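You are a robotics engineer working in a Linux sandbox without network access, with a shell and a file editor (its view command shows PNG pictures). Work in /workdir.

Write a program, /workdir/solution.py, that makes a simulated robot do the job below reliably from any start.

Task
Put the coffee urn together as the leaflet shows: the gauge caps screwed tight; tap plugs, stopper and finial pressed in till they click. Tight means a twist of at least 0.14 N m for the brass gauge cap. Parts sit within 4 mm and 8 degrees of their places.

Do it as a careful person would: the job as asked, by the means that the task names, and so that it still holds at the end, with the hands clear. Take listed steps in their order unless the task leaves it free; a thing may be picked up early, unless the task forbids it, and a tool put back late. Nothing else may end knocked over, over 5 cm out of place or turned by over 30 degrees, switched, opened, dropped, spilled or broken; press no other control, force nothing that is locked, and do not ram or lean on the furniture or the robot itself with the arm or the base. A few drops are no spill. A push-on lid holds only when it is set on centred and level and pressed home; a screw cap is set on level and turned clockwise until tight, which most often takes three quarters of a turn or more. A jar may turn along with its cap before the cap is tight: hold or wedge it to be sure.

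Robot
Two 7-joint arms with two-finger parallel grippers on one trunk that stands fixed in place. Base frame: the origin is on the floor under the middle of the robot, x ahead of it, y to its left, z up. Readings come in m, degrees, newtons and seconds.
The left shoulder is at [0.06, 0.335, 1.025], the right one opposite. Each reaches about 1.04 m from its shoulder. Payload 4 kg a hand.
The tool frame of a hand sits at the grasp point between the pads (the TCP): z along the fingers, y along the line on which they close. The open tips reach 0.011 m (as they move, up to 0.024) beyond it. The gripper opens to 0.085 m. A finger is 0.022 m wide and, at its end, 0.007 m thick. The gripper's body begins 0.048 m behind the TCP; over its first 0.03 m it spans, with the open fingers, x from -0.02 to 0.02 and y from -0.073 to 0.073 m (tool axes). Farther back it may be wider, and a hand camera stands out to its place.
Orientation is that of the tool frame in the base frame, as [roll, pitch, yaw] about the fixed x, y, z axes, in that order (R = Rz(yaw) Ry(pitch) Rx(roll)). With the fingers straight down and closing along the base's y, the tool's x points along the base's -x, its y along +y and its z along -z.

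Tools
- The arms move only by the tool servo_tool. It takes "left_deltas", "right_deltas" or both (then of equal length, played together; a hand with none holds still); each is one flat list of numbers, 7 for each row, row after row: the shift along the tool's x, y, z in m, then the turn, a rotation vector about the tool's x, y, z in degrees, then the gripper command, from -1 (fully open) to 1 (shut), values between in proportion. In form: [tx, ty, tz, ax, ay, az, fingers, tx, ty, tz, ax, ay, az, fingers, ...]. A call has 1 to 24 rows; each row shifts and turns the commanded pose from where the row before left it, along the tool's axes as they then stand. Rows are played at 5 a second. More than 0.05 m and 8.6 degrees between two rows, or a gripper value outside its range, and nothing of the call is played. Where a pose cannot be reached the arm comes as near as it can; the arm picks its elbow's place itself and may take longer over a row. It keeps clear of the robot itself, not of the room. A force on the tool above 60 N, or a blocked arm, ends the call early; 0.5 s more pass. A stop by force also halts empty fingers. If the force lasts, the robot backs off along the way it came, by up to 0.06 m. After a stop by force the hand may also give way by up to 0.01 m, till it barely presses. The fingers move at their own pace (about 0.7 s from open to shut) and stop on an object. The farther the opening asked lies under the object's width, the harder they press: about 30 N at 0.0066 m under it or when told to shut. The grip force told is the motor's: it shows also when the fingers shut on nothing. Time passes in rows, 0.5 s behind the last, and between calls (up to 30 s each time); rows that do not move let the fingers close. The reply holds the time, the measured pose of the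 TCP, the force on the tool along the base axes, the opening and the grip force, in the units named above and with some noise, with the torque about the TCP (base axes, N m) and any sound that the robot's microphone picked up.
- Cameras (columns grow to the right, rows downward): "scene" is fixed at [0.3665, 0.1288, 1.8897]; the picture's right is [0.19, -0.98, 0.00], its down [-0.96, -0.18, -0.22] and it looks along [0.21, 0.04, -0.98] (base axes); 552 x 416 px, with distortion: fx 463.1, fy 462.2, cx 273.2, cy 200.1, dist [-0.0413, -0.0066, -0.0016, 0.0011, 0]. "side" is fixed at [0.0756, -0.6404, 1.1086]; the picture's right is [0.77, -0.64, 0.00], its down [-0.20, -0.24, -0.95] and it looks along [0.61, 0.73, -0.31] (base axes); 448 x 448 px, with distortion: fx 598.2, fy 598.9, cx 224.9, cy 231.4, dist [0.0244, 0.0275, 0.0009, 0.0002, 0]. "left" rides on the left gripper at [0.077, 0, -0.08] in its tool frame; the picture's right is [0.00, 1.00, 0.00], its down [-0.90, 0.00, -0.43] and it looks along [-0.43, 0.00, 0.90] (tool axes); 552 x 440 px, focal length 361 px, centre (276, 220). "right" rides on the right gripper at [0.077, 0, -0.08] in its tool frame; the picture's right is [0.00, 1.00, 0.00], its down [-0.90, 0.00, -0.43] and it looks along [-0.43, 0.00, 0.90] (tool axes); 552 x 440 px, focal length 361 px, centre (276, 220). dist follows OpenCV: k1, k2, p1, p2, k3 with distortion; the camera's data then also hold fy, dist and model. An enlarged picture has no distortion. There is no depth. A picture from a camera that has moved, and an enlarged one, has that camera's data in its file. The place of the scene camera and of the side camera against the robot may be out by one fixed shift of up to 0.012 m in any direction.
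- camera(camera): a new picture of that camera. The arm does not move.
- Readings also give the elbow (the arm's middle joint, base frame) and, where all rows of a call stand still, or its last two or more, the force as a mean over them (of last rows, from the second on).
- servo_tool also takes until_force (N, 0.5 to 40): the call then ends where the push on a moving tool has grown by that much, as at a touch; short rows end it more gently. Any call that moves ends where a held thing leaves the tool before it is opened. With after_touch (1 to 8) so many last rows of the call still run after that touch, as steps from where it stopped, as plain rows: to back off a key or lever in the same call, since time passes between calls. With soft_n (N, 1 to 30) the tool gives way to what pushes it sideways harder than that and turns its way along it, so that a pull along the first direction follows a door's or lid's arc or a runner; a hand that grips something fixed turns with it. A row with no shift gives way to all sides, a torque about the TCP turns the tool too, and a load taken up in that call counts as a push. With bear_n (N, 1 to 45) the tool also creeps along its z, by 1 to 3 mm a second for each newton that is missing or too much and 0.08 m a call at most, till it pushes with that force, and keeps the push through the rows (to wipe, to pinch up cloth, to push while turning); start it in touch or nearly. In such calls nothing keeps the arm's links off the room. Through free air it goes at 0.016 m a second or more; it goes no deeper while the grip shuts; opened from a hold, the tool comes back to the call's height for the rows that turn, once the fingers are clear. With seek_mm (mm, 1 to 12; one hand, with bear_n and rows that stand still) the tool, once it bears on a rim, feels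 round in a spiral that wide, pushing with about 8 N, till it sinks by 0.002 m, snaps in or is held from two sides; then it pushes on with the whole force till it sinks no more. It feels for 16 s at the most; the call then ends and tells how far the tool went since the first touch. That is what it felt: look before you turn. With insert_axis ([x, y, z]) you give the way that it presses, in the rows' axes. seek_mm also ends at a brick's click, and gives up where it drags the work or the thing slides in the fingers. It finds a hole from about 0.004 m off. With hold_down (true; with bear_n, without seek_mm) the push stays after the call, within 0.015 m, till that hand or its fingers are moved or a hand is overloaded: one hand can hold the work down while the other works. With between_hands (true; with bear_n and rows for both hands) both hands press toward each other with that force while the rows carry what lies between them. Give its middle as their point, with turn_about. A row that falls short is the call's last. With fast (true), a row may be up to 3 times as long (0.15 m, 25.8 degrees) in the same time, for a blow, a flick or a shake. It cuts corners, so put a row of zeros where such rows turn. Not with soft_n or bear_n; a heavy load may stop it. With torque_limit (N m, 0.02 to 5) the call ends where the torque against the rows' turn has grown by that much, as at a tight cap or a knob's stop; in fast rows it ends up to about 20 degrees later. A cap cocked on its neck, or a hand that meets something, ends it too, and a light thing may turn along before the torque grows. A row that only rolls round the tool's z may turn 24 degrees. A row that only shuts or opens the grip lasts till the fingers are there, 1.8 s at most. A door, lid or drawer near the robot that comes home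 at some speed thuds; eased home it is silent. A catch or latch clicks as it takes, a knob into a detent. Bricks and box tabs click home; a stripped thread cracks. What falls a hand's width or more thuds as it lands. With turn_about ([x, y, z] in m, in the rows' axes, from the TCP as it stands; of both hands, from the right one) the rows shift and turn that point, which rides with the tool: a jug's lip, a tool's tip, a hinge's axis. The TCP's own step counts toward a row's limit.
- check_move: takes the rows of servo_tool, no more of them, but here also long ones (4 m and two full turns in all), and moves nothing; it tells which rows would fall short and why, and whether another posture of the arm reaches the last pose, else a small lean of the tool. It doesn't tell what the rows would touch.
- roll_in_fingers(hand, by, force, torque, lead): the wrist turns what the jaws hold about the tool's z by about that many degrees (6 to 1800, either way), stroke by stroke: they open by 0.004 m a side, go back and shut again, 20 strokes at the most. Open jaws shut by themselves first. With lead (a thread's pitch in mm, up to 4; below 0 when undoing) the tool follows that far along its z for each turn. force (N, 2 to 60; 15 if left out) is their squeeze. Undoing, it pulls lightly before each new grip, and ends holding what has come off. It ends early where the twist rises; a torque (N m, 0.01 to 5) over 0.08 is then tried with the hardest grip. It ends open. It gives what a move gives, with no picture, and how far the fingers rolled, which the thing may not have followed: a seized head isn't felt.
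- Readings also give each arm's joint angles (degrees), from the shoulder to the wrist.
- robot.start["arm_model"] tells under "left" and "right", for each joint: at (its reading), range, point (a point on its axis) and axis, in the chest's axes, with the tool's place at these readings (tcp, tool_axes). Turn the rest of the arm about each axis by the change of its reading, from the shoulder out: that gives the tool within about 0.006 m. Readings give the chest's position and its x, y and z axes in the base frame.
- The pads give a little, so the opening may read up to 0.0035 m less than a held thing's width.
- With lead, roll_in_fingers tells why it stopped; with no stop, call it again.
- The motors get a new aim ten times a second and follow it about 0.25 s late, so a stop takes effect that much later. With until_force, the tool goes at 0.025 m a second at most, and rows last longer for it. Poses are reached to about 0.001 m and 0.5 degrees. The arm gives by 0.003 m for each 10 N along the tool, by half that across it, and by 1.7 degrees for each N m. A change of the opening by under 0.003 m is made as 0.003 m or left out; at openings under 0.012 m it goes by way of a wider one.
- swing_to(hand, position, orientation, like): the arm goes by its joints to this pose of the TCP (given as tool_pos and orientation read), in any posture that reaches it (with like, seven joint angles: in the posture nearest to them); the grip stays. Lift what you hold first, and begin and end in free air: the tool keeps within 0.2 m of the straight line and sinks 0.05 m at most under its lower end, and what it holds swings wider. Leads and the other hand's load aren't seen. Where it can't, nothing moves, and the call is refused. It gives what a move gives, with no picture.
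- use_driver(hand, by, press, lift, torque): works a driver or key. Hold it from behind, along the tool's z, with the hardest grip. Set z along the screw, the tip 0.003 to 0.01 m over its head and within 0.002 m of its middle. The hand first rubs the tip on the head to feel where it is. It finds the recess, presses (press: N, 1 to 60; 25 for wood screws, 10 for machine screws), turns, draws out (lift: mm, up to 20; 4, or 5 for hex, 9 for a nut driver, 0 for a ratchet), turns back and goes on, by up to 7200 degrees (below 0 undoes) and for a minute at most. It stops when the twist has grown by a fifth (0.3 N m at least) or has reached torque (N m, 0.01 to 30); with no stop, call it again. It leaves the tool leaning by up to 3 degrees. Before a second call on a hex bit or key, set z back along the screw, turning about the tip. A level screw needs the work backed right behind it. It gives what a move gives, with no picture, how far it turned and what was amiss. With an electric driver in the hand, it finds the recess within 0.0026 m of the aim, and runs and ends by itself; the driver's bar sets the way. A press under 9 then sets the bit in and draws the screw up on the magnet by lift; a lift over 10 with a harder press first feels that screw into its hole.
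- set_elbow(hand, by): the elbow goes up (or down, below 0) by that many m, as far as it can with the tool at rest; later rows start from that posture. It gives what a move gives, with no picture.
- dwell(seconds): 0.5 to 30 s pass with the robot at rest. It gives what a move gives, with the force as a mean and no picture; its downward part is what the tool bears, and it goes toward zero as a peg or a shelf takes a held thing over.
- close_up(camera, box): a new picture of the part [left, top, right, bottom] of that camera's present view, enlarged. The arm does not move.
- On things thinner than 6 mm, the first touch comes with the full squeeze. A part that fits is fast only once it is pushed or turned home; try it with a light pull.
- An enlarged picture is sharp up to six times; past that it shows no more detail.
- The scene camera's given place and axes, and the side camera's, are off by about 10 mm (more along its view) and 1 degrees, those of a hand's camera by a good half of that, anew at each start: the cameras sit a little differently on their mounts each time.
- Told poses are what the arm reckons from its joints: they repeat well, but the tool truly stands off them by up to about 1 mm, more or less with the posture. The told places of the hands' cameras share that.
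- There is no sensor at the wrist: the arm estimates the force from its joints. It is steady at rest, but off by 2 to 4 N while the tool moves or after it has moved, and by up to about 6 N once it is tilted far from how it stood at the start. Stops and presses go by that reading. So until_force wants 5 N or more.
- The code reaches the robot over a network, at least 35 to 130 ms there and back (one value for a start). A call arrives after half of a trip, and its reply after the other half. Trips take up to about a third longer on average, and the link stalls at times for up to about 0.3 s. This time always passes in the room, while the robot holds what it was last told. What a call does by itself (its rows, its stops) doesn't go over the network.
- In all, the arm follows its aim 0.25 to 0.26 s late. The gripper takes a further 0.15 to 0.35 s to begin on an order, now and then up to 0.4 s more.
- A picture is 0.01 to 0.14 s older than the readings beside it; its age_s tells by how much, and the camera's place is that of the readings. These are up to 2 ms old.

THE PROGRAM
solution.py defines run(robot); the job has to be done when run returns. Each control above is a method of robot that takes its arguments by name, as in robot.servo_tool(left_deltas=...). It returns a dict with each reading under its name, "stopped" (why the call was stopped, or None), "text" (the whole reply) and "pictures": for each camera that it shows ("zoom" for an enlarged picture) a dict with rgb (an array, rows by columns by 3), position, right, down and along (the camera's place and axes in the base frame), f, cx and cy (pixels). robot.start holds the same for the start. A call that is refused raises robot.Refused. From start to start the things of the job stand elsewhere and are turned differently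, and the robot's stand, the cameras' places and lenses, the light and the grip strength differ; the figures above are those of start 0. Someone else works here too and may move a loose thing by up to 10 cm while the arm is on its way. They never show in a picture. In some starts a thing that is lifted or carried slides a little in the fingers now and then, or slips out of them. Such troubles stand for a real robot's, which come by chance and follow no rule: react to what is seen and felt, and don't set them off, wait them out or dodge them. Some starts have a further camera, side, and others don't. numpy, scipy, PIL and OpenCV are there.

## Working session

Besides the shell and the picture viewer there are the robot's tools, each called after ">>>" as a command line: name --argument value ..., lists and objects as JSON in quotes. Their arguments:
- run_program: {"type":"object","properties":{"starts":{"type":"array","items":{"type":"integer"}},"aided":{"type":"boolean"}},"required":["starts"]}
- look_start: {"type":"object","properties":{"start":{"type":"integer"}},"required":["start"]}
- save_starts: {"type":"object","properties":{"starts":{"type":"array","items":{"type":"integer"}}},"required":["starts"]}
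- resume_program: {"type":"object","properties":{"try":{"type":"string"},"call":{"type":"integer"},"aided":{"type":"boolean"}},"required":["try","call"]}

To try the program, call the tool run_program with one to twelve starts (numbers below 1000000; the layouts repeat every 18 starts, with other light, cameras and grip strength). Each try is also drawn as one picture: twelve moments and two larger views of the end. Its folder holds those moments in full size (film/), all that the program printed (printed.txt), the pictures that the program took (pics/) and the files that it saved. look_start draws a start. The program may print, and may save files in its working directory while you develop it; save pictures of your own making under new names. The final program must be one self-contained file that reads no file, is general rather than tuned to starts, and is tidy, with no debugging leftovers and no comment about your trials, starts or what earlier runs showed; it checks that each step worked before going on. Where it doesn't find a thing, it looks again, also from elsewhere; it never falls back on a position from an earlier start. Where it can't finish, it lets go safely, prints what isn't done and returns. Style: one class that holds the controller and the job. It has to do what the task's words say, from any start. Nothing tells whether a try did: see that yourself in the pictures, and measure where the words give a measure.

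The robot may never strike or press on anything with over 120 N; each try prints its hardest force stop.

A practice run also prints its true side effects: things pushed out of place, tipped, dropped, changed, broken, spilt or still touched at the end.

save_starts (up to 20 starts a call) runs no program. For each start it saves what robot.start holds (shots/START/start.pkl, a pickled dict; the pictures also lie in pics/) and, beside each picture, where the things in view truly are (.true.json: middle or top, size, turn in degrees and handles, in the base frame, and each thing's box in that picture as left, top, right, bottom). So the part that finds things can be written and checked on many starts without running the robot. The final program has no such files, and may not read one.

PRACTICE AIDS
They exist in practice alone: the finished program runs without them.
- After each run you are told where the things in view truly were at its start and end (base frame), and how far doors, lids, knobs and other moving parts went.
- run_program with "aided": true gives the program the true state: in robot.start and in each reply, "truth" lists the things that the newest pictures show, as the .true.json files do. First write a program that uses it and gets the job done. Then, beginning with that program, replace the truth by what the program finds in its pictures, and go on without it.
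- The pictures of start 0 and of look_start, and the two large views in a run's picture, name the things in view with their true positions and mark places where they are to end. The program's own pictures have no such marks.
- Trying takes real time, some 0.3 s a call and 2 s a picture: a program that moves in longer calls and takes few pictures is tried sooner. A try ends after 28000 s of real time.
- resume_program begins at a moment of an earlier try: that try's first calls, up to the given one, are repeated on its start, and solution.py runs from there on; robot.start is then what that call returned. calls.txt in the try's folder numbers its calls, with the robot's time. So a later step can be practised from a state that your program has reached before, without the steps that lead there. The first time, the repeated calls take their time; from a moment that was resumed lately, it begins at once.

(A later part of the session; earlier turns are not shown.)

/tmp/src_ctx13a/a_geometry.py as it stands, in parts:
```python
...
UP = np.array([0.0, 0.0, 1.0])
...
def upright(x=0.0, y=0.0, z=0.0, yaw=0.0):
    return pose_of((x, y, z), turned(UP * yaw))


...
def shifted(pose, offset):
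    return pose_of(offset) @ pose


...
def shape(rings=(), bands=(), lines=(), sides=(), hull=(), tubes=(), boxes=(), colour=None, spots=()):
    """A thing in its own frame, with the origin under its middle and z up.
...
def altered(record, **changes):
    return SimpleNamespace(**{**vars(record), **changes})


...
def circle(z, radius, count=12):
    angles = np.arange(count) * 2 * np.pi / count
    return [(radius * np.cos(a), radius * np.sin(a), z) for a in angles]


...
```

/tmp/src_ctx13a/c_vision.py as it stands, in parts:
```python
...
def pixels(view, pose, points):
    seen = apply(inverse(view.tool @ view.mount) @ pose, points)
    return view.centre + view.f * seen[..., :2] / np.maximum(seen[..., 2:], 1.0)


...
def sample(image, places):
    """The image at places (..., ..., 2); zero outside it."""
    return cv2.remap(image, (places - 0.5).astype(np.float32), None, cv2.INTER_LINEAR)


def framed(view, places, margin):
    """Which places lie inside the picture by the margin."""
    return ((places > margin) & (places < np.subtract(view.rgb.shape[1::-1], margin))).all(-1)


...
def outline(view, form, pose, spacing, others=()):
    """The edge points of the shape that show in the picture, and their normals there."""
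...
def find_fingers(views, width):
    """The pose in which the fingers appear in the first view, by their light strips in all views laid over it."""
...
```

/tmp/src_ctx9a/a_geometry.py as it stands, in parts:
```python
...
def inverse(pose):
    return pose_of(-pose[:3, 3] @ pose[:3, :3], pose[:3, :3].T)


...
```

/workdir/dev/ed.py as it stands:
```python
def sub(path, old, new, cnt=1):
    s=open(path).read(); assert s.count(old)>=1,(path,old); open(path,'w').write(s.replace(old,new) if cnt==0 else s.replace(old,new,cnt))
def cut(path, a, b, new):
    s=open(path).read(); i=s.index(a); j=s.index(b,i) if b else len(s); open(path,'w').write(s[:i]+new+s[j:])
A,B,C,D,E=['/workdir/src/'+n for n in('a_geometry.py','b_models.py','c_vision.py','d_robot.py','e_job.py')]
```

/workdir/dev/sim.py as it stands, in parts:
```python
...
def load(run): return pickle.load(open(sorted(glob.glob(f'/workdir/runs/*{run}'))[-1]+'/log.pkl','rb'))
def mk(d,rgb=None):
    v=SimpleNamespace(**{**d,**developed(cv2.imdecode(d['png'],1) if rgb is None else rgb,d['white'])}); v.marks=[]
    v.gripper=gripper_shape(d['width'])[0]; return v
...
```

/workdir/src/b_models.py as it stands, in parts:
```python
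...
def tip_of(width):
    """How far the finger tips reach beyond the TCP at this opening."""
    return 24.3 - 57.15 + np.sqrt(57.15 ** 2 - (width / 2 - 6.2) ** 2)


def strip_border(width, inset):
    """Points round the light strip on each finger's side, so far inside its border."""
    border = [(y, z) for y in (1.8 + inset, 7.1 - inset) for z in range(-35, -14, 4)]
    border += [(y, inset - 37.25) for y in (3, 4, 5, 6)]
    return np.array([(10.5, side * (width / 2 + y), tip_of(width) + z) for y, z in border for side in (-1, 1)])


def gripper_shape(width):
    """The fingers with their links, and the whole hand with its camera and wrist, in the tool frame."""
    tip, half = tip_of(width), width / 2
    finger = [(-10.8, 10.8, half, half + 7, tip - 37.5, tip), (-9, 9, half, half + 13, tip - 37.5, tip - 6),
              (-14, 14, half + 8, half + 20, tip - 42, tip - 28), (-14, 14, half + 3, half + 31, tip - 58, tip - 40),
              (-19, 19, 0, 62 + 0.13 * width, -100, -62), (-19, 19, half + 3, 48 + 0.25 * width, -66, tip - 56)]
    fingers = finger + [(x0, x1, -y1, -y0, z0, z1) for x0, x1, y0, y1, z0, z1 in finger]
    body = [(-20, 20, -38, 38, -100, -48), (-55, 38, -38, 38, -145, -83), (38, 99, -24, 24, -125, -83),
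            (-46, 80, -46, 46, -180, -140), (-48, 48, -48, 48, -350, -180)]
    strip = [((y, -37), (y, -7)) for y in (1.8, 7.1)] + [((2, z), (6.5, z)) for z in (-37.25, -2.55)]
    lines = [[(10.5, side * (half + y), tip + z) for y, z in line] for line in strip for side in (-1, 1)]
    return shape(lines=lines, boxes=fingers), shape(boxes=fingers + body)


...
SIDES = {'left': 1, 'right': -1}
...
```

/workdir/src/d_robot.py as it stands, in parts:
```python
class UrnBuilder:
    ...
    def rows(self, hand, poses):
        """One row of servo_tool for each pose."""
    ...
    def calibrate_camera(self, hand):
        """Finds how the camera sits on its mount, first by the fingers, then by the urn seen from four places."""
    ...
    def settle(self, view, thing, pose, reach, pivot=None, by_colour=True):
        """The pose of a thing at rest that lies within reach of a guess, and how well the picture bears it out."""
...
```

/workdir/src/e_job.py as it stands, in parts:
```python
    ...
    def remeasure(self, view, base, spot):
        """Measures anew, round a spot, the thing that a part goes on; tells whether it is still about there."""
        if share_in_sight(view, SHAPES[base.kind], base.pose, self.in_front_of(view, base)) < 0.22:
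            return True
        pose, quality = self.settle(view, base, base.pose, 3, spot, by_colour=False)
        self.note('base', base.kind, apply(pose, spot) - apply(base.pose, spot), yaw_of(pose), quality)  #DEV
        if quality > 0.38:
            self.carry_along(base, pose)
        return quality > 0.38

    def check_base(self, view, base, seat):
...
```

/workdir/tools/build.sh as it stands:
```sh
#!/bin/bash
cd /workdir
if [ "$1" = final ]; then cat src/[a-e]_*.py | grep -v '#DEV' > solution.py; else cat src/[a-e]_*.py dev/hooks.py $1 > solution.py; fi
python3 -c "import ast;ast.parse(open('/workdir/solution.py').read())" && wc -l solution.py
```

View /workdir/v/a.png

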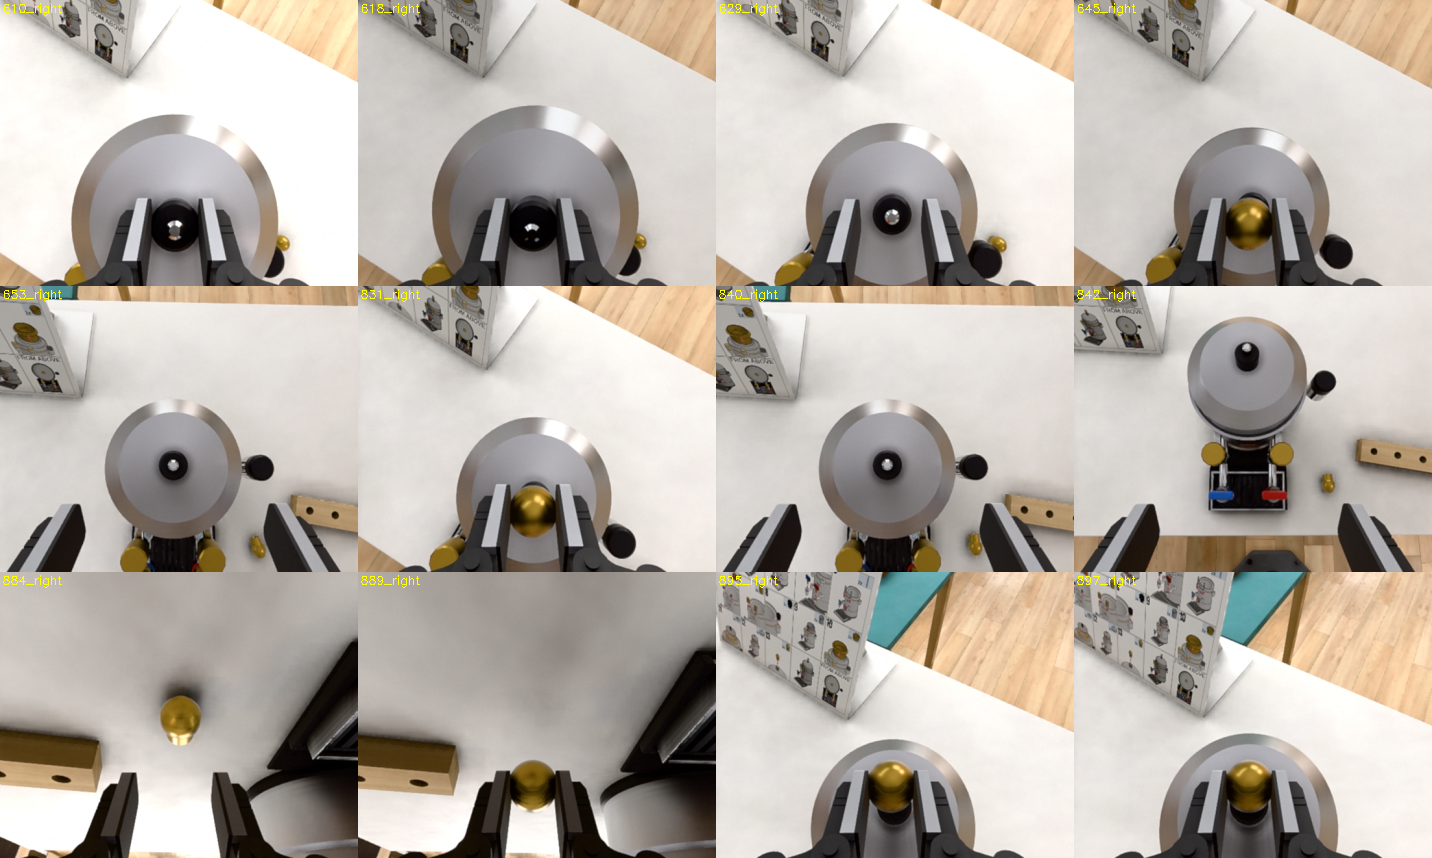

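>>> run_program --starts '[185]'

```text
start 185: the program ran to its end; ended at 678 s after 476 calls; force stops 0; side effects: none; picture: runs/072_start185/film.png
truly, at the start (base frame, m): inner coffee pot middle [0.769, 0.302, 0.78], turned -85.0 degrees; brass filter basket middle [0.716, 0.489, 0.75], turned -117.0 degrees; water spreader middle [0.564, 0.444, 0.733], turned -74.0 degrees; domed urn lid middle [0.869, -0.16, 0.765], turned -66.0 degrees; urn drip tray middle [0.541, 0.278, 0.73], turned -93.0 degrees; black drip grid middle [0.649, 0.281, 0.734], turned -86.0 degrees; gauge glass middle [0.64, -0.14, 0.777], turned -99.0 degrees; orange gauge seal middle [0.563, -0.053, 0.724], turned -104.0 degrees; gauge glass middle [0.632, -0.186, 0.777], turned -99.0 degrees; orange gauge seal middle [0.541, -0.136, 0.724], turned -74.0 degrees; brass finial middle [0.736, -0.083, 0.738], turned -107.0 degrees; brass gauge cap middle [0.645, -0.064, 0.734], turned -58.0 degrees; blue tap plug middle [0.624, -0.235, 0.748], turned -99.0 degrees; brass gauge cap middle [0.545, -0.201, 0.734], turned -94.0 degrees; red tap plug middle [0.615, -0.291, 0.748], turned -99.0 degrees; black filler stopper middle [0.556, -0.317, 0.734], turned -105.0 degrees
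truly, at the end (base frame, m): inner coffee pot middle [0.769, 0.302, 0.78], turned -85.0 degrees; brass filter basket middle [0.716, 0.489, 0.75], turned -117.0 degrees; water spreader middle [0.564, 0.444, 0.733], turned -74.0 degrees; domed urn lid middle [0.869, -0.16, 0.765], turned -66.0 degrees; urn drip tray middle [0.565, 0.111, 0.734], turned -90.0 degrees; black drip grid middle [0.566, 0.112, 0.742], turned -90.0 degrees; gauge glass middle [0.64, -0.14, 0.777], turned -99.0 degrees; orange gauge seal middle [0.563, -0.053, 0.724], turned -104.0 degrees; gauge glass middle [0.632, -0.186, 0.777], turned -99.0 degrees; orange gauge seal middle [0.541, -0.136, 0.724], turned -74.0 degrees; brass finial middle [0.736, -0.083, 0.738], turned -107.0 degrees; brass gauge cap middle [0.645, -0.064, 0.734], turned -58.0 degrees; blue tap plug middle [0.626, 0.145, 0.733], turned 156.0 degrees; brass gauge cap middle [0.545, -0.201, 0.734], turned -94.0 degrees; red tap plug middle [0.615, -0.291, 0.748], turned -99.0 degrees; black filler stopper middle [0.556, -0.317, 0.734], turned -105.0 degrees
Trying again: the urn is not to be seen where it was.
Trying again: the urn is not to be seen where it was.
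Trying again: the urn is not to be seen where it was.
Trying again: the urn is not to be seen where it was.
Trying again: the urn is not to be seen where it was.
Trying again: the urn is not to be seen where it was.
Trying again: the urn is not to be seen where it was.
Trying again: the urn is not to be seen where it was.
Trying again: the urn is not to be seen where it was.
Trying again: the urn is not to be seen where it was.
Stopped: the right hand did not get where it should: stopped in row 15 (right hand): the held thing left the tool; the commanded pose is now the measured one. Not done: blue plug, red plug, glass, gla
spent {'servo_tool': (168, 150), 'swing_to': (14, 13), 'check_move': (92, 21), 'camera': (128, 59), 'close_up': (74, 45)} 513 cpu 206
```

```bash
cd /workdir; grep -n "calibrated\|  urn " runs/072_start185/out.txt | head; grep -v "^#" runs/072_start185/out.txt | awk '/pick blue/{f=1} f' | head -36 | tr '\n' ';' | cut -c1-1500; echo; n=$(awk '/pick blue/{f=1} f&&/pic /{print $2; exit}' runs/072_start185/out.txt); echo $n; python3 tools/pv.py 072_start185 $n:$((n+5)) c=3 s=0.9
```

```text
7:   urn [717.5 110.0 719.9] 0.69
16:   calibrated left (0.67 0.71 0.70 0.70) 0.12 [717.2 109.4 720.1] -0.06
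17:   calibrated left (0.67 0.71 0.70 0.70) 0.13 [717.2 109.4 720.1] -0.06
43:   calibrated right (0.68 0.71 0.70 0.69) 0.48 [719.7 108.5 726.5] -0.46
44:   calibrated right (0.68 0.71 0.70 0.69) 0.44 [719.7 108.5 726.2] -0.43
   pick blue plug right 6.41 43 -10.26 135.00;   pic 144 #337;   before [-3.9 1.6 0.0] 0.59 ;   pic 145 #342;   grip 0.75 ;   place 1.61 0.00;   pic 146 #345;   grip 0.52 ;   base urn [0.8 -2.4 -0.2] -0.15 0.33;Trying again: the urn is not to be seen where it was.;   pic 147 #346;   grip 0.51 ;   pic 148 #349;   place 1.62 0.00;   pic 149 #352;   grip 0.48 ;   base urn [-0.3 -2.4 0.8] 0.03 0.34;Trying again: the urn is not to be seen where it was.;   pic 150 #353;   grip 0.47 ;   pic 151 #356;   place 1.62 0.00;   pic 152 #359;   grip 0.52 ;   base urn [-0.2 -1.7 0.7] -0.04 0.34;Trying again: the urn is not to be seen where it was.;   pic 153 #360;   grip 0.50 ;   pic 154 #363;   place 1.62 0.00;   pic 155 #366;   grip 0.50 ;   base urn [-0.4 -2.2 0.8] -0.02 0.34;Trying again: the urn is not to be seen where it was.;   pic 156 #367;   grip 0.48 ;

144
```

View /workdir/v/a.png

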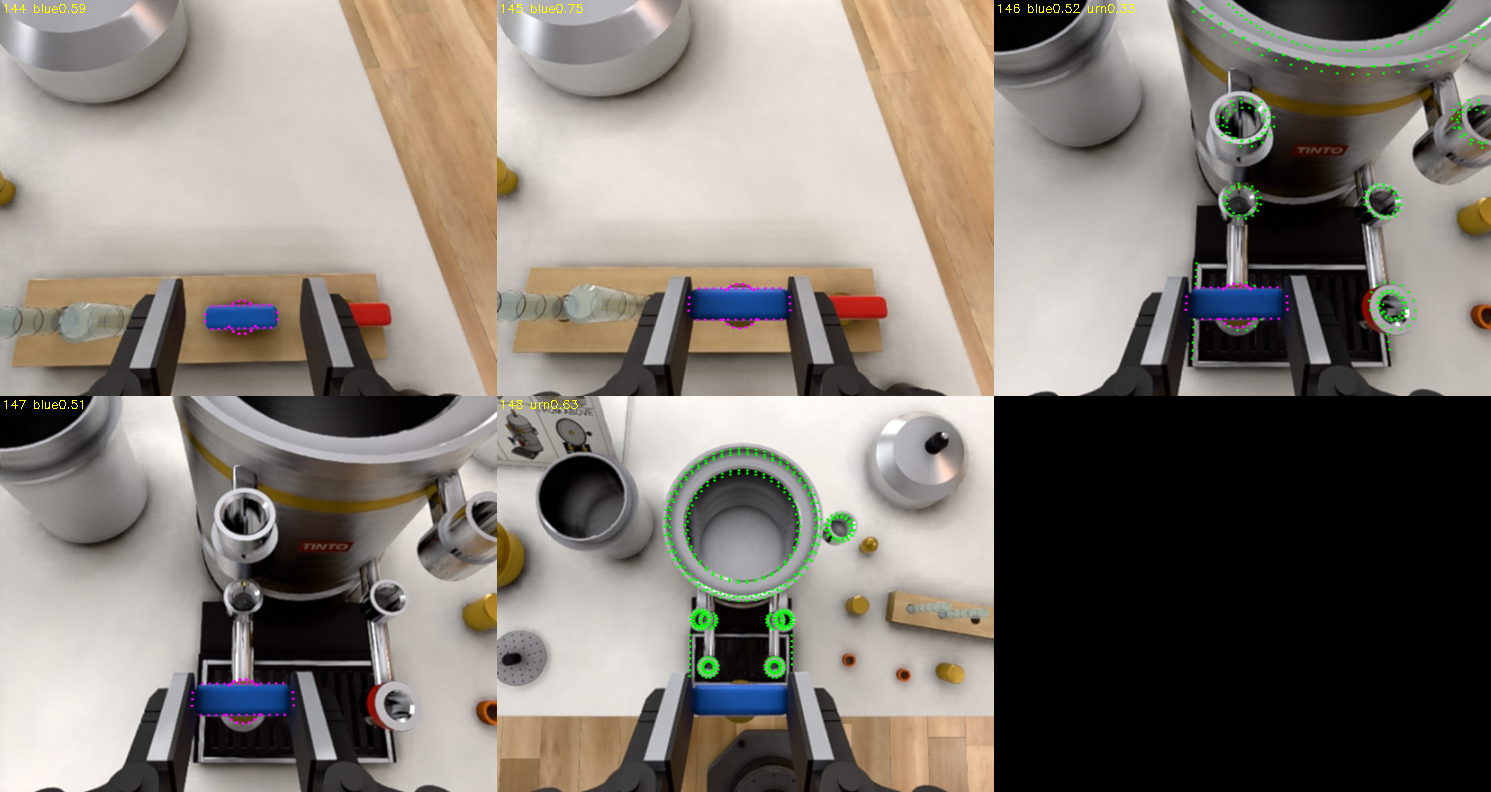

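```bash
cd /workdir; grep -n "def find_fingers" -A62 src/c_vision.py | cut -d- -f2- ; python3 - <<'E'
import glob,re,numpy as np
R=[]
for f in sorted(glob.glob('runs/0[4-7]*_start*/out.txt')):
    m=re.findall(r'calibrated (\w+) \(.*?\) ([\d.]+) \[(.*?)\]',open(f).read())
    if len(m)>=4:
        l,r=m[1],m[3]; R.append((f.split('/')[1],float(l[1]),float(r[1]),*map(float,l[2].split()),*map(float,r[2].split())))
A=np.array([r[1:] for r in R]); print(len(A)); np.set_printoptions(precision=2,suppress=True,linewidth=200)
print(np.percentile(A,[0,5,50,95,100],axis=0))
for r,a in zip(R,A):
    if max(a[:2])>0.25 or abs(a[4]-720)>1.3 or abs(a[7]-720)>1.3: print(r)
E
```

```text
222:def find_fingers(views, width):
    """The pose in which the fingers appear in the first view, by their light strips in all views laid over it."""
    view = altered(views[0], smooth=np.mean([view.smooth for view in views], 0))
    light, pose, sight = view.smooth[..., :3].mean(2), view.tool, view.mount[:3, 2]

    def contrast(trial, shifts, inset):
        inside, outside = (pixels(view, trial, strip_border(width, way) + shifts[:, None]) for way in (inset, -inset))
        steps, seen = np.clip(sample(light, inside) - sample(light, outside), -0.1, 0.1), framed(view, outside, 2)
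        return np.where(seen, steps, 0.05).mean(1)

    for reach, step, inset, turns in (((20, 18, 27), 1.5, 1.8, [0]), ((4, 4, 4), 0.5, 1.0, np.arange(-2, 2.1, 0.5)),
                                      ((1.5, 1.5, 1.5), 0.25, 0.4, np.arange(-0.6, 0.7, 0.2))):
        shifts = grid(reach, step)
        trials = [nudged(pose, np.r_[0, 0, 0, sight * turn]) for turn in turns]
        scores = np.array([contrast(trial, shifts, inset) for trial in trials])
        best, shift = np.unravel_index(scores.argmax(), scores.shape)
        pose = trials[best] @ pose_of(shifts[shift])
    return refine([altered(view, gripper=shape())], view.gripper, pose, [3, 3, 3, 1, 1, 1], reaches=(0.7, 0.5, 0.4))


def fit_in_fingers(view, form, known, others, wide):
    """The pose of a held part that may have slid since it was known, and its likeness."""
    spot = apply(inverse(known) @ view.tool, (0, 0, 12))
    sight = spot - apply(inverse(known) @ view.tool, view.mount[:3, 3])
    sight /= np.linalg.norm(sight)
    across = np.cross(sight, (0, 1, 0))
    if wide:
        sway = 2.0 if abs(spot[1]) > 20 else 0.3
        spreads = [2, 0.4, 2, sway, 1.5, sway]
        starts = [home_in(view, form, known, (6, 0, 7.5), 1.5, (0, 0, 0), others, spot),
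                  home_in(view, form, known, (4, 0, 4), 2, (3.5 * sway, 0, 0), others, spot)]
    else:
        spreads = [2, 0.4, 2, 0.3, 0.4, 0]
        shifts = np.outer(np.arange(-7, 7.1, 0.5), across)
        starts = [known @ pose_of(shifts[agreement(view, form, known, shifts, 1, others).argmax()])]
    fits = [refine([view], form, pose, spreads, others, spot) for pose in (known, *starts)]
    qualities = [likeness(view, form, pose, others) - 0.04 * (pose is not fits[0]) for pose in fits]
    pose = fits[np.argmax(qualities)]
    if not wide:  # A small part's size in the picture tells too little of its distance.
        pose = pose @ pose_of(sight * (sight @ (apply(inverse(pose) @ known, spot) - spot)))
    return pose, max(qualities)


def triangulate(first, second, form, pose, depths, others=()):
    """The pose as fitted in the first view, moved along the line of sight to where the second bears it out best."""
    sight = pose[:3, 3] - eye_of(first)
    trials = [shifted(pose, sight / sight[2] * depth) for depth in depths]
    fits = [refine([second], form, trial, [0.4, 0.4, 0.1, 0, 0, 0], others, reaches=(0.5,)) for trial in trials]
    qualities = [likeness(second, form, fit, others) for fit in fits]
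    return trials[np.argmax(qualities)], max(qualities)


def grid_sits(view, tray, pose, others):
    """Whether the black grid shows at this pose, with the tray's bright rim uncovered on all four sides of it."""
    black, shifts = colour_mask(view, 'black'), grid((2, 2, 0), 0.5)[:, None]
    covered = [sample(black, pixels(view, tray, np.linspace(*side, 16)[4:-4] + shifts)).mean(1).min()
               for side in frame(-68.5, 68.5, -34.5, 34.5, 20)]
    print('   rims', covered, tint(view, SHAPES['grid'], pose, np.zeros((1, 3)), others)[0])  #DEV
    return max(covered) < 0.6 and tint(view, SHAPES['grid'], pose, NO_SHIFT, others)[0] > 0.7


def plausibility(views, kind, pose, shifts, step, floor):
    """The views' agreement with a part for each shift along its axes, less where it would sink into the floor."""
87
[[  0.07   0.08 715.5  108.1  717.9  715.6  107.9  718.2 ]
 [  0.08   0.09 716.   108.76 718.8  716.23 108.33 719.13]
 [  0.14   0.16 717.2  109.8  719.9  717.1  109.6  720.  ]
 [  0.25   0.42 717.94 110.7  720.57 718.   110.84 721.51]
 [  0.67   0.94 718.4  111.2  721.6  719.7  111.9  726.2 ]]
('045_start13', 0.12, 0.3, 718.1, 108.9, 721.1, 716.4, 109.7, 719.1)
('047_start15', 0.15, 0.38, 716.7, 109.6, 719.4, 717.2, 109.3, 719.8)
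('048_start15', 0.2, 0.54, 716.7, 109.0, 719.3, 716.7, 108.8, 719.6)
('051_start121', 0.08, 0.53, 717.4, 109.9, 720.1, 717.1, 108.8, 719.5)
('051_start122', 0.67, 0.59, 716.9, 108.1, 719.7, 717.8, 108.3, 719.2)
('053_start123', 0.62, 0.1, 717.1, 109.6, 719.7, 716.9, 109.1, 720.0)
('055_start128', 0.26, 0.12, 716.1, 110.6, 717.9, 716.2, 110.4, 719.7)
('056_start129', 0.17, 0.94, 717.0, 109.5, 719.9, 717.7, 108.3, 722.1)
('056_start131', 0.11, 0.12, 716.6, 109.9, 719.6, 716.6, 111.9, 721.6)
('057_start134', 0.16, 0.17, 716.0, 109.8, 718.6, 717.6, 108.9, 719.6)
('057_start135', 0.12, 0.29, 717.1, 109.6, 720.0, 717.0, 110.7, 721.0)
('057_start137', 0.22, 0.15, 717.4, 109.9, 721.6, 716.7, 111.0, 720.4)
('058_start142', 0.11, 0.34, 717.5, 109.8, 719.4, 717.1, 109.1, 719.7)
('059_start147', 0.14, 0.17, 717.2, 109.9, 720.0, 716.7, 110.9, 721.7)
('060_start149', 0.13, 0.11, 717.3, 109.5, 720.0, 716.6, 108.5, 718.2)
('061_start157', 0.18, 0.35, 716.9, 109.6, 720.0, 716.5, 110.1, 719.8)
('066_start165', 0.21, 0.24, 715.9, 109.8, 718.6, 716.8, 110.1, 719.7)
('066_start166', 0.1, 0.32, 716.9, 109.6, 719.4, 717.7, 110.4, 721.3)
('066_start170', 0.08, 0.32, 717.8, 109.4, 720.5, 716.3, 110.9, 719.3)
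('068_start176', 0.13, 0.29, 716.2, 109.7, 718.8, 718.0, 111.1, 721.9)
('068_start178', 0.27, 0.11, 717.4, 110.0, 720.4, 716.9, 109.4, 720.2)
('072_start185', 0.13, 0.44, 717.2, 109.4, 720.1, 719.7, 108.5, 726.2)
```

```bash
cd /workdir; grep -n "^def calibrate" -A26 src/c_vision.py | cut -d- -f2-; cat > /tmp/f1.py <<'E'
exec(open('/workdir/dev/sim.py').read())
L=load('072_start185')
R=[d for d in L if d['hand']=='right'][:5]
V=[mk(d) for d in R]
print([d['index'] for d in R],[round(d['width'],1) for d in R])
nom=R[0]['mount']
for v in V: v.mount=nom
for vs in [[v] for v in V]+[V[1:]+V[:1]]:
    f=find_fingers(vs,R[0]['width']); rel=inverse(vs[0].tool)@f
    print(rel[:3,3],Rotation.from_matrix(rel[:3,:3]).as_rotvec(degrees=True))
im=np.mean([v.rgb for v in V],0).astype(np.uint8)[...,::-1]
k=4; big=cv2.resize(im,None,fx=k,fy=k,interpolation=cv2.INTER_CUBIC)
v=vs[0]
for u in pixels(v,f,outline(altered(v,gripper=shape()),v.gripper,f,1.5,())[0]): cv2.circle(big,(int(u[0]*k),int(u[1]*k)),2,(255,0,255),-1)
cv2.imwrite('/workdir/v/a.png',np.hstack([big[290*k:,20*k:170*k],big[290*k:,390*k:540*k]]))
E
python3 /tmp/f1.py
```

```text
332:def calibrate(views, urn_poses, fingers):
    """The camera's true seat on the hand and the urn's pose, from how the urn and the fingers appeared."""
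    urn_marks = np.array(circle(198, 75, 4) + [(*at, z) for at in GAUGES for z in (116, 195)]
                         + [(*at, 108) for at in TAPS] + [(*FILLER, 186)])
    finger_marks = np.array([(10, y, z) for y in (-46, 46) for z in (-15, 8)])
    told, first = views[0].mount, upright(*urn_poses[0][:3, 3], yaw_of(urn_poses[0]))
    # The unknowns: shift and turn of the camera, shift and turn of the urn, and a roll of the fingers' fit.
    spreads = np.array([7, 7, 7, 0.8, 0.8, 0.8, 30, 30, 30, 0.1, 0.1, 10, 0.1])

    def errors(view, mount, pose, appeared, marks):
        change = pixels(altered(view, mount=mount), pose, marks) - pixels(view, appeared, marks)
        return change.ravel() * pixel_size(view, appeared @ pose_of(marks.mean(0)))

    def residuals(values):
        mount, urn = nudged(told, values[:6]), nudged(first, values[6:12])
        rolled = nudged(fingers, np.r_[0, 0, 0, told[:3, 2] * values[12]], finger_marks.mean(0))
        return np.concatenate([errors(view, mount, urn, pose, urn_marks) for view, pose in zip(views, urn_poses)]
                              + 3 * [4 * errors(views[0], mount, views[0].tool, rolled, finger_marks)]
                              + [0.5 * values / spreads])

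    fit = least_squares(residuals, np.zeros(13), loss='soft_l1', f_scale=1.0)
    return nudged(told, fit.x[:6]), nudged(first, fit.x[6:12]), np.sqrt(np.mean(fit.fun[:-13] ** 2))
[12, 13, 14, 15, 16] [85.1, 85.1, 85.1, 85.1, 85.1]
[-7.24 -1.66 -5.5 ] [ 0.48 -0.22 -0.45]
[-7.27 -1.76 -4.98] [ 0.57 -0.24 -0.45]
[-7.27 -1.63 -5.49] [ 0.46 -0.3  -0.38]
[-7.28 -1.58 -5.49] [ 0.43 -0.33 -0.37]
[-7.22 -1.7  -6.66] [ 0.56 -0.23 -0.54]
[-7.24 -1.65 -5.74] [ 0.56 -0.23 -0.34]
```

View /workdir/v/a.png

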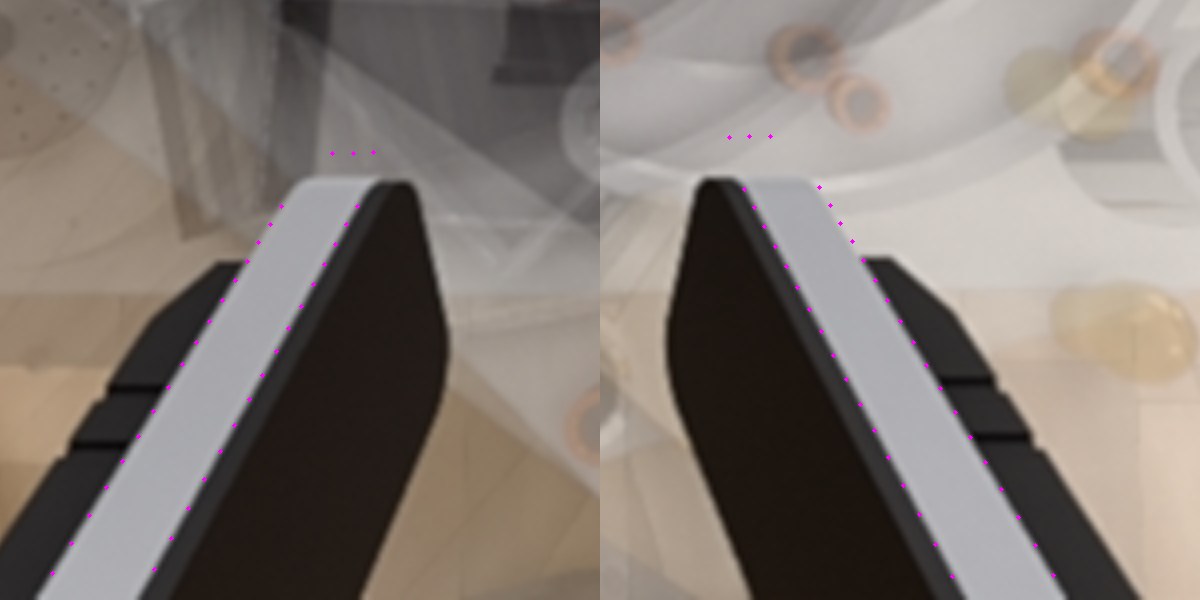

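```bash
cd /workdir; cat > dev/cal_data.py <<'E'
exec(open('/workdir/dev/sim.py').read())
import re,os
from multiprocessing import Pool
def one(f):
    txt=open(f.replace('log.pkl','out.txt')).read()
    m=re.findall(r'calibrated (\w+) \(.*?\) ([\d.]+) \[(.*?)\]',txt)
    if len(m)<4: return []
    L=pickle.load(open(f,'rb')); out=[]
    for hand in SIDES:
        R=[d for d in L if d['hand']==hand and d['f']<400]
        mm=[x for x in m if x[0]==hand]
        if len(R)>5: out.append(dict(run=f.split('/')[-2],hand=hand,views=[{k:d[k] for k in ('hand','f','centre','tool','mount','white','width','png')} for d in R[:5]],final=R[5]['mount'],error=float(mm[1][1]),urn=np.array(mm[1][2].split(),float),n=len(mm)))
    return out
fs=sorted(glob.glob('/workdir/runs/0[4-7]*_start*/log.pkl'))
with Pool(4) as p: D=sum(p.map(one,fs),[])
pickle.dump(D,open('/tmp/cal.pkl','wb')); print(len(D))
E
nproc; python3 dev/cal_data.py; cat > /tmp/f2.py <<'E'
exec(open('/workdir/dev/sim.py').read())
D=pickle.load(open('/tmp/cal.pkl','rb')); rows=[]
for c in D:
    if c['n']!=2: continue
    V=[mk(d) for d in c['views']]; w=c['views'][0]['width']
    v=altered(V[0],mount=c['final']); light=np.mean([x.smooth for x in V],0)[...,:3].mean(2)
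    zs=np.arange(-9,9,.1); r=[]
    for side in (-1,1):
        P=np.array([[(x,side*w/2,tip_of(w)+z) for x in np.arange(-6,7,2.)] for z in zs])
        prof=sample(light,pixels(v,v.tool,P)).mean(1); g=np.gradient(prof); g=np.clip(g-0.3*g.max(),0,9); r.append((g*zs).sum()/g.sum())
    seen=framed(v,pixels(v,v.tool,np.array([(10.5,s*(w/2+4.5),tip_of(w)-38.5) for s in(-1,1)])),2).sum()
    rows.append((c['error'],seen,*r,c['urn'][2]))
    if abs(np.mean(r))>1.2 or c['error']>.3: print(c['run'],c['hand'],np.round(rows[-1],2))
A=np.array(rows); 
for s in (0,1,2): print(s,(A[:,1]==s).sum(),np.percentile(A[A[:,1]==s],[5,50,95],axis=0))
E
python3 /tmp/f2.py
```

```text
2
172
047_start15 right [  0.38   0.    -0.63  -0.79 719.8 ]
048_start15 right [  0.54   0.    -0.66  -1.12 719.6 ]
051_start121 right [  0.53   0.     0.52  -0.5  719.5 ]
051_start122 left [  0.67   0.    -0.1   -0.43 719.7 ]
051_start122 right [  0.59   1.     0.52  -0.42 719.2 ]
053_start123 left [  0.62   0.     0.05  -0.46 719.7 ]
056_start129 right [  0.94   1.     0.8   -4.81 722.1 ]
057_start137 left [  0.22   0.    -0.88  -2.34 721.6 ]
058_start142 right [  0.34   2.    -0.64  -0.71 719.7 ]
061_start157 right [  0.35   2.    -0.25  -0.53 719.8 ]
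066_start166 right [  0.32   2.    -0.73  -0.7  721.3 ]
066_start170 right [  0.32   2.    -0.16  -0.32 719.3 ]
072_start185 right [  0.44   0.    -2.96  -3.96 726.2 ]
0 12 [[  0.12   0.    -1.82  -3.07 719.06]
 [  0.32   0.    -0.42  -0.49 719.7 ]
 [  0.64   0.     1.06  -0.07 723.67]]
1 13 [[  0.1    1.    -1.07  -2.74 718.74]
 [  0.16   1.    -0.37  -0.42 719.9 ]
 [  0.73   1.     0.63  -0.21 721.44]]
2 147 [[  0.09   2.    -0.76  -0.79 719.13]
 [  0.14   2.    -0.42  -0.51 719.9 ]
 [  0.26   2.    -0.17  -0.23 721.  ]]
```

```bash
cd /workdir; cat > /tmp/e2.py <<'E'
exec(open('/workdir/dev/ed.py').read())
cut(B,'def strip_border','def gripper_shape','''def finger_edges(width, inset):
    """Points along the fingers' edges, so far on their lighter side: in the light strips and past the pads' tips."""
    points = [(10.5, y, z) for y in (1.8 + inset, 7.1 - inset) for z in range(-35, -14, 4)]
    points += [(10.5, y, inset - 37.25) for y in (3, 4, 5, 6)] + [(x, 0, inset - 0.45) for x in range(-6, 7, 2)]
    return np.array([(x, side * (width / 2 + y), tip_of(width) + z) for x, y, z in points for side in (-1, 1)])


''')
sub(B,'''    strip = [((y, -37), (y, -7)) for y in (1.8, 7.1)] + [((2, z), (6.5, z)) for z in (-37.25, -2.55)]
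    lines = [[(10.5, side * (half + y), tip + z) for y, z in line] for line in strip for side in (-1, 1)]
''','''    edges = [((10.5, y, -37), (10.5, y, -7)) for y in (1.8, 7.1)] + [((-6, 0, -0.45), (6, 0, -0.45))]
    edges += [((10.5, 2, z), (10.5, 6.5, z)) for z in (-37.25, -2.55)]
    lines = [[(x, side * (half + y), tip + z) for x, y, z in edge] for edge in edges for side in (-1, 1)]
''')
sub(C,'strip_border(width, way)','finger_edges(width, way)')
sub(C,'by their light strips in all views laid over it','by their edges in all views laid over it')
E
python3 /tmp/e2.py; sed -n '/^def finger_edges/,/^GAUGES/p' src/b_models.py | head -12; cat > dev/cal_test.py <<'E'
exec(open('/workdir/dev/sim.py').read())
from multiprocessing import Pool
import io,contextlib
D=pickle.load(open('/tmp/cal.pkl','rb'))
class Cal(UrnBuilder):
    def __init__(s,c):
        s.c=c; s.V=[mk(d) for d in c['views']]; s.mounts={c['hand']:c['views'][0]['mount']}; s.held=None; s.table=720; s.truth=None; s.k=0
        s.things=[SimpleNamespace(kind='urn',seated=True,pose=upright(717.2,109.6,720))]; s.log=[]
    def nxt(s):
        v=s.V[s.k]; s.k+=1; v.mount=s.mounts[s.c['hand']]; return v
    def overview(s,*a): return s.nxt()
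    def view_of_urn(s,*a): return s.nxt()
    def width(s,h): return s.c['views'][0]['width']
    def note(s,*a): s.log.append(a)
def one(c):
    b=Cal(c)
    try: b.calibrate_camera(c['hand'])
    except RuntimeError: pass
    a=[x for x in b.log if x[0]=='calibrated'][-1]
    return (c['error'],*c['urn'],a[3],*a[4],min(a[2]))
sel=D if len(sys.argv)<2 else [c for i,c in enumerate(D) if c['error']>0.24 or abs(c['urn'][2]-720)>1.3 or i%int(sys.argv[1])==0]
with Pool(2) as p: A=np.array(p.map(one,sel))
print(len(A)); print(np.percentile(A,[0,5,50,95,100],axis=0)); print(A.std(0))
for c,a in zip(sel,A):
    if a[4]>.3 or abs(a[7]-720)>1.3 or a[0]>.4: print(c['run'],c['hand'],a)
E
time OMP_NUM_THREADS=1 python3 dev/cal_test.py 8
```

```text
def finger_edges(width, inset):
    """Points along the fingers' edges, so far on their lighter side: in the light strips and past the pads' tips."""
    points = [(10.5, y, z) for y in (1.8 + inset, 7.1 - inset) for z in range(-35, -14, 4)]
    points += [(10.5, y, inset - 37.25) for y in (3, 4, 5, 6)] + [(x, 0, inset - 0.45) for x in range(-6, 7, 2)]
    return np.array([(x, side * (width / 2 + y), tip_of(width) + z) for x, y, z in points for side in (-1, 1)])


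def gripper_shape(width):
    """The fingers with their links, and the whole hand with its camera and wrist, in the tool frame."""
    tip, half = tip_of(width), width / 2
    finger = [(-10.8, 10.8, half, half + 7, tip - 37.5, tip), (-9, 9, half, half + 13, tip - 37.5, tip - 6),
              (-14, 14, half + 8, half + 20, tip - 42, tip - 28), (-14, 14, half + 3, half + 31, tip - 58, tip - 40),
48
[[  0.07 715.9  108.1  717.9    0.07 715.81 107.97 717.71   0.59]
 [  0.09 716.13 108.37 718.6    0.09 715.99 108.51 718.56   0.63]
 [  0.21 717.05 109.75 719.8    0.2  717.04 109.86 719.86   0.66]
 [  0.61 717.93 111.03 721.83   0.35 718.06 111.08 721.72   0.68]
 [  0.94 719.7  111.9  726.2    0.37 719.09 111.9  722.8    0.7 ]]
[0.18 0.65 0.83 1.27 0.08 0.63 0.82 0.95 0.02]
045_start13 right [  0.3  716.4  109.7  719.1    0.3  716.38 109.4  719.08   0.63]
048_start15 right [  0.54 716.7  108.8  719.6    0.31 716.67 108.71 719.49   0.67]
048_start16 right [  0.25 716.2  109.5  719.3    0.32 716.03 109.32 718.97   0.67]
051_start121 right [  0.53 717.1  108.8  719.5    0.13 717.13 109.02 719.8    0.67]
051_start122 left [  0.67 716.9  108.1  719.7    0.23 717.05 107.97 720.04   0.63]
051_start122 right [  0.59 717.8  108.3  719.2    0.25 717.64 108.46 719.22   0.64]
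053_start123 left [  0.62 717.1  109.6  719.7    0.2  717.02 110.03 720.04   0.65]
055_start128 left [  0.26 716.1  110.6  717.9    0.37 715.81 111.03 717.71   0.67]
056_start129 right [  0.94 717.7  108.3  722.1    0.19 718.08 109.44 720.18   0.67]
056_start131 right [  0.12 716.6  111.9  721.6    0.12 716.56 111.9  721.58   0.67]
057_start134 left [  0.16 716.   109.8  718.6    0.16 715.97 109.83 718.57   0.65]
058_start142 right [  0.34 717.1  109.1  719.7    0.34 717.11 109.1  719.72   0.64]
059_start147 right [  0.17 716.7  110.9  721.7    0.17 716.66 110.86 721.79   0.65]
060_start149 right [  0.11 716.6  108.5  718.2    0.11 716.56 108.51 718.13   0.65]
061_start157 right [  0.35 716.5  110.1  719.8    0.35 716.54 110.09 719.84   0.66]
066_start165 left [  0.21 715.9  109.8  718.6    0.22 715.92 109.82 718.55   0.59]
066_start166 right [  0.32 717.7  110.4  721.3    0.32 717.77 110.44 721.25   0.67]
066_start170 right [  0.32 716.3  110.9  719.3    0.33 716.26 110.91 719.38   0.66]
068_start176 right [  0.29 718.   111.1  721.9    0.3  718.01 111.11 721.93   0.65]
072_start185 right [  0.44 719.7  108.5  726.2    0.35 719.09 108.58 722.8    0.68]
real	1m42.967s
user	3m17.579s
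sys	0m4.956s
```

```bash
cd /workdir; cat > /tmp/f3.py <<'E'
src=open('/workdir/dev/cal_test.py').read().split('sel=D')[0]; exec(src)
c=[c for c in D if c['run']=='072_start185' and c['hand']=='right'][0]
b=Cal(c); b.calibrate_camera('right'); m=b.mounts['right']; rel=inverse(c['views'][0]['mount'])@m
print('f',c['views'][0]['f'],'mount change',m[:3,3]-c['views'][0]['mount'][:3,3],Rotation.from_matrix(rel[:3,:3]).as_rotvec(degrees=True))
V=b.V; w=b.width(0)
for vs in [[v] for v in V]+[V[1:]+V[:1]]:
    f=find_fingers(vs,w); rel=inverse(vs[0].tool)@f
    print(rel[:3,3],Rotation.from_matrix(rel[:3,:3]).as_rotvec(degrees=True))
im=np.mean([v.rgb for v in V],0).astype(np.uint8)[...,::-1]
k=4; big=cv2.resize(im,None,fx=k,fy=k,interpolation=cv2.INTER_CUBIC)
v=vs[0]
for pose,col in ((f,(255,0,255)),(v.tool,(0,255,0))):
  for u in pixels(v,pose,outline(altered(v,gripper=shape()),v.gripper,pose,1.5,())[0]): cv2.circle(big,(int(u[0]*k),int(u[1]*k)),2,col,-1)
cv2.imwrite('/workdir/v/a.png',np.hstack([big[310*k:,40*k:150*k],big[310*k:,400*k:510*k]]))
E
python3 /tmp/f3.py; grep -n "^def refine" -A44 src/c_vision.py | cut -d- -f2-
```

```text
f 361.1 mount change [ 6.91 -0.15  8.78] [ 0.29  0.76 -0.18]
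[-0.01  0.06  0.03] [ 0.07 -0.05  0.22]
[ 0.01 -0.12  0.02] [-0.18 -0.01 -0.18]
[ 0.   -0.07  0.06] [-0.16 -0.06 -0.23]
[ 0.01 -0.04 -0.  ] [-0.15 -0.02 -0.22]
[ 0.02 -0.08 -0.05] [-0.15 -0.04 -0.27]
[-0.   -0.04 -0.02] [-0.12 -0.07 -0.06]
208:def refine(views, form, pose, spreads, others=(), pivot=(0, 0, 0), reaches=(1.0, 0.7, 0.5)):
    """The pose fitted to the edges in the pictures; the spreads tell how freely it may shift and turn."""
    def misfits(change):
        return np.concatenate([misfit(view, nudged(pose, change, pivot), own) for view, own in zip(views, edges)])

    change = np.zeros(6)
    for reach in reaches:
        edges = [nearest_edges(view, form, nudged(pose, change, pivot), reach, others) for view in views]
        if sum(len(own.points) for own in edges) < 8:
            return pose
        change = robust_step(misfits, change, spreads, max(reach, 1.5 * edges[0].scale) / 2)
    return nudged(pose, change, pivot)


def find_fingers(views, width):
    """The pose in which the fingers appear in the first view, by their edges in all views laid over it."""
    view = altered(views[0], smooth=np.mean([view.smooth for view in views], 0))
    light, pose, sight = view.smooth[..., :3].mean(2), view.tool, view.mount[:3, 2]

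    def contrast(trial, shifts, inset):
        inside, outside = (pixels(view, trial, finger_edges(width, way) + shifts[:, None]) for way in (inset, -inset))
        steps, seen = np.clip(sample(light, inside) - sample(light, outside), -0.1, 0.1), framed(view, outside, 2)
        return np.where(seen, steps, 0.05).mean(1)

    for reach, step, inset, turns in (((20, 18, 27), 1.5, 1.8, [0]), ((4, 4, 4), 0.5, 1.0, np.arange(-2, 2.1, 0.5)),
                                      ((1.5, 1.5, 1.5), 0.25, 0.4, np.arange(-0.6, 0.7, 0.2))):
        shifts = grid(reach, step)
        trials = [nudged(pose, np.r_[0, 0, 0, sight * turn]) for turn in turns]
        scores = np.array([contrast(trial, shifts, inset) for trial in trials])
        best, shift = np.unravel_index(scores.argmax(), scores.shape)
        pose = trials[best] @ pose_of(shifts[shift])
    return refine([altered(view, gripper=shape())], view.gripper, pose, [3, 3, 3, 1, 1, 1], reaches=(0.7, 0.5, 0.4))


def fit_in_fingers(view, form, known, others, wide):
    """The pose of a held part that may have slid since it was known, and its likeness."""
    spot = apply(inverse(known) @ view.tool, (0, 0, 12))
    sight = spot - apply(inverse(known) @ view.tool, view.mount[:3, 3])
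    sight /= np.linalg.norm(sight)
    across = np.cross(sight, (0, 1, 0))
    if wide:
        sway = 2.0 if abs(spot[1]) > 20 else 0.3
        spreads = [2, 0.4, 2, sway, 1.5, sway]
        starts = [home_in(view, form, known, (6, 0, 7.5), 1.5, (0, 0, 0), others, spot),
                  home_in(view, form, known, (4, 0, 4), 2, (3.5 * sway, 0, 0), others, spot)]
```

View /workdir/v/a.png

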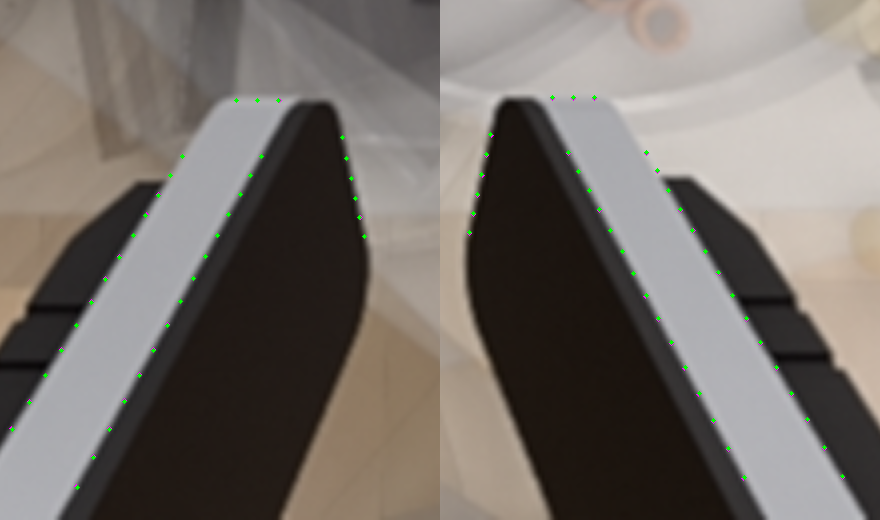

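```bash
cd /workdir; cat > /tmp/e3.py <<'E'
exec(open('/workdir/dev/ed.py').read())
sub(E,'''        pose, quality = self.settle(view, base, base.pose, 3, spot, by_colour=False)
''','''        pose, quality = self.settle(view, base, base.pose, 3, spot, by_colour=False)
        for depth in (-3, 3, -6, 6) if quality < 0.48 else ():
            other, rival = self.settle(view, base, shifted(base.pose, UP * depth), 5, spot, by_colour=False)
            if rival > quality + 0.1:
                pose, quality = other, rival
''')
E
python3 /tmp/e3.py; tools/build.sh; python3 - <<'E'
import glob,re,collections,numpy as np
Q=collections.defaultdict(list)
for f in sorted(glob.glob('/workdir/runs/0[56]*_start*/out.txt')):
    for m in re.finditer(r'   base (\w+) \[.*?\] \S+ (\S+)',open(f).read()): Q[m[1]].append(float(m[2]))
for k,v in Q.items(): print(k,len(v),np.percentile(v,[0,.5,1,5,50]).round(2),(np.array(v)<.48).sum())
E
```

```text
1987 solution.py
urn 1714 [0.28 0.56 0.6  0.63 0.7 ] 4
tray 124 [0.29 0.3  0.31 0.6  0.68] 3
basket 36 [0.03 0.12 0.22 0.58 0.64] 1
lid 116 [0.53 0.54 0.54 0.56 0.65] 0
```

>>> run_program --starts '[185]'

```text
start 185: the program ran to its end; ended at 925 s after 562 calls; force stops 0; side effects: none; picture: runs/073_start185/film.png
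truly, at the start (base frame, m): inner coffee pot middle [0.769, 0.302, 0.78], turned -85.0 degrees; brass filter basket middle [0.716, 0.489, 0.75], turned -117.0 degrees; water spreader middle [0.564, 0.444, 0.733], turned -74.0 degrees; domed urn lid middle [0.869, -0.16, 0.765], turned -66.0 degrees; urn drip tray middle [0.541, 0.278, 0.73], turned -93.0 degrees; black drip grid middle [0.649, 0.281, 0.734], turned -86.0 degrees; gauge glass middle [0.64, -0.14, 0.777], turned -99.0 degrees; orange gauge seal middle [0.563, -0.053, 0.724], turned -104.0 degrees; gauge glass middle [0.632, -0.186, 0.777], turned -99.0 degrees; orange gauge seal middle [0.541, -0.136, 0.724], turned -74.0 degrees; brass finial middle [0.736, -0.083, 0.738], turned -107.0 degrees; brass gauge cap middle [0.645, -0.064, 0.734], turned -58.0 degrees; blue tap plug middle [0.624, -0.235, 0.748], turned -99.0 degrees; brass gauge cap middle [0.545, -0.201, 0.734], turned -94.0 degrees; red tap plug middle [0.615, -0.291, 0.748], turned -99.0 degrees; black filler stopper middle [0.556, -0.317, 0.734], turned -105.0 degrees
truly, at the end (base frame, m): inner coffee pot middle [0.716, 0.111, 0.87], turned -103.0 degrees; brass filter basket middle [0.716, 0.11, 0.915], turned -147.0 degrees; water spreader middle [0.717, 0.111, 0.936], turned -105.0 degrees; domed urn lid middle [0.717, 0.111, 0.955], turned -50.0 degrees; urn drip tray middle [0.566, 0.112, 0.734], turned -91.0 degrees; black drip grid middle [0.566, 0.112, 0.742], turned -90.0 degrees; gauge glass middle [0.623, 0.151, 0.875], turned -43.0 degrees; orange gauge seal middle [0.623, 0.152, 0.919], turned -93.0 degrees; gauge glass middle [0.621, 0.072, 0.875], turned -91.0 degrees; orange gauge seal middle [0.622,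 0.071, 0.919], turned -96.0 degrees; brass finial middle [0.717, 0.111, 1.009], turned -94.0 degrees; brass gauge cap middle [0.622, 0.071, 0.92], turned -59.0 degrees; blue tap plug middle [0.567, 0.152, 0.831], turned -91.0 degrees; brass gauge cap middle [0.623, 0.151, 0.92], turned -62.0 degrees; red tap plug middle [0.566, 0.072, 0.831], turned -91.0 degrees; black filler stopper middle [0.715, 0.011, 0.908], turned -76.0 degrees
Trying again: the left hand did not get where it should: stopped in row 5 (left hand): the held thing left the tool; the commanded pose is now the measured one.
Trying again: the grid has slipped out of the fingers.
The coffee urn is put together.
spent {'servo_tool': (297, 220), 'swing_to': (14, 15), 'check_move': (73, 11), 'camera': (135, 55), 'close_up': (38, 20), 'dwell': (1, 1), 'roll_in_fingers': (4, 91)} 499 cpu 88
```

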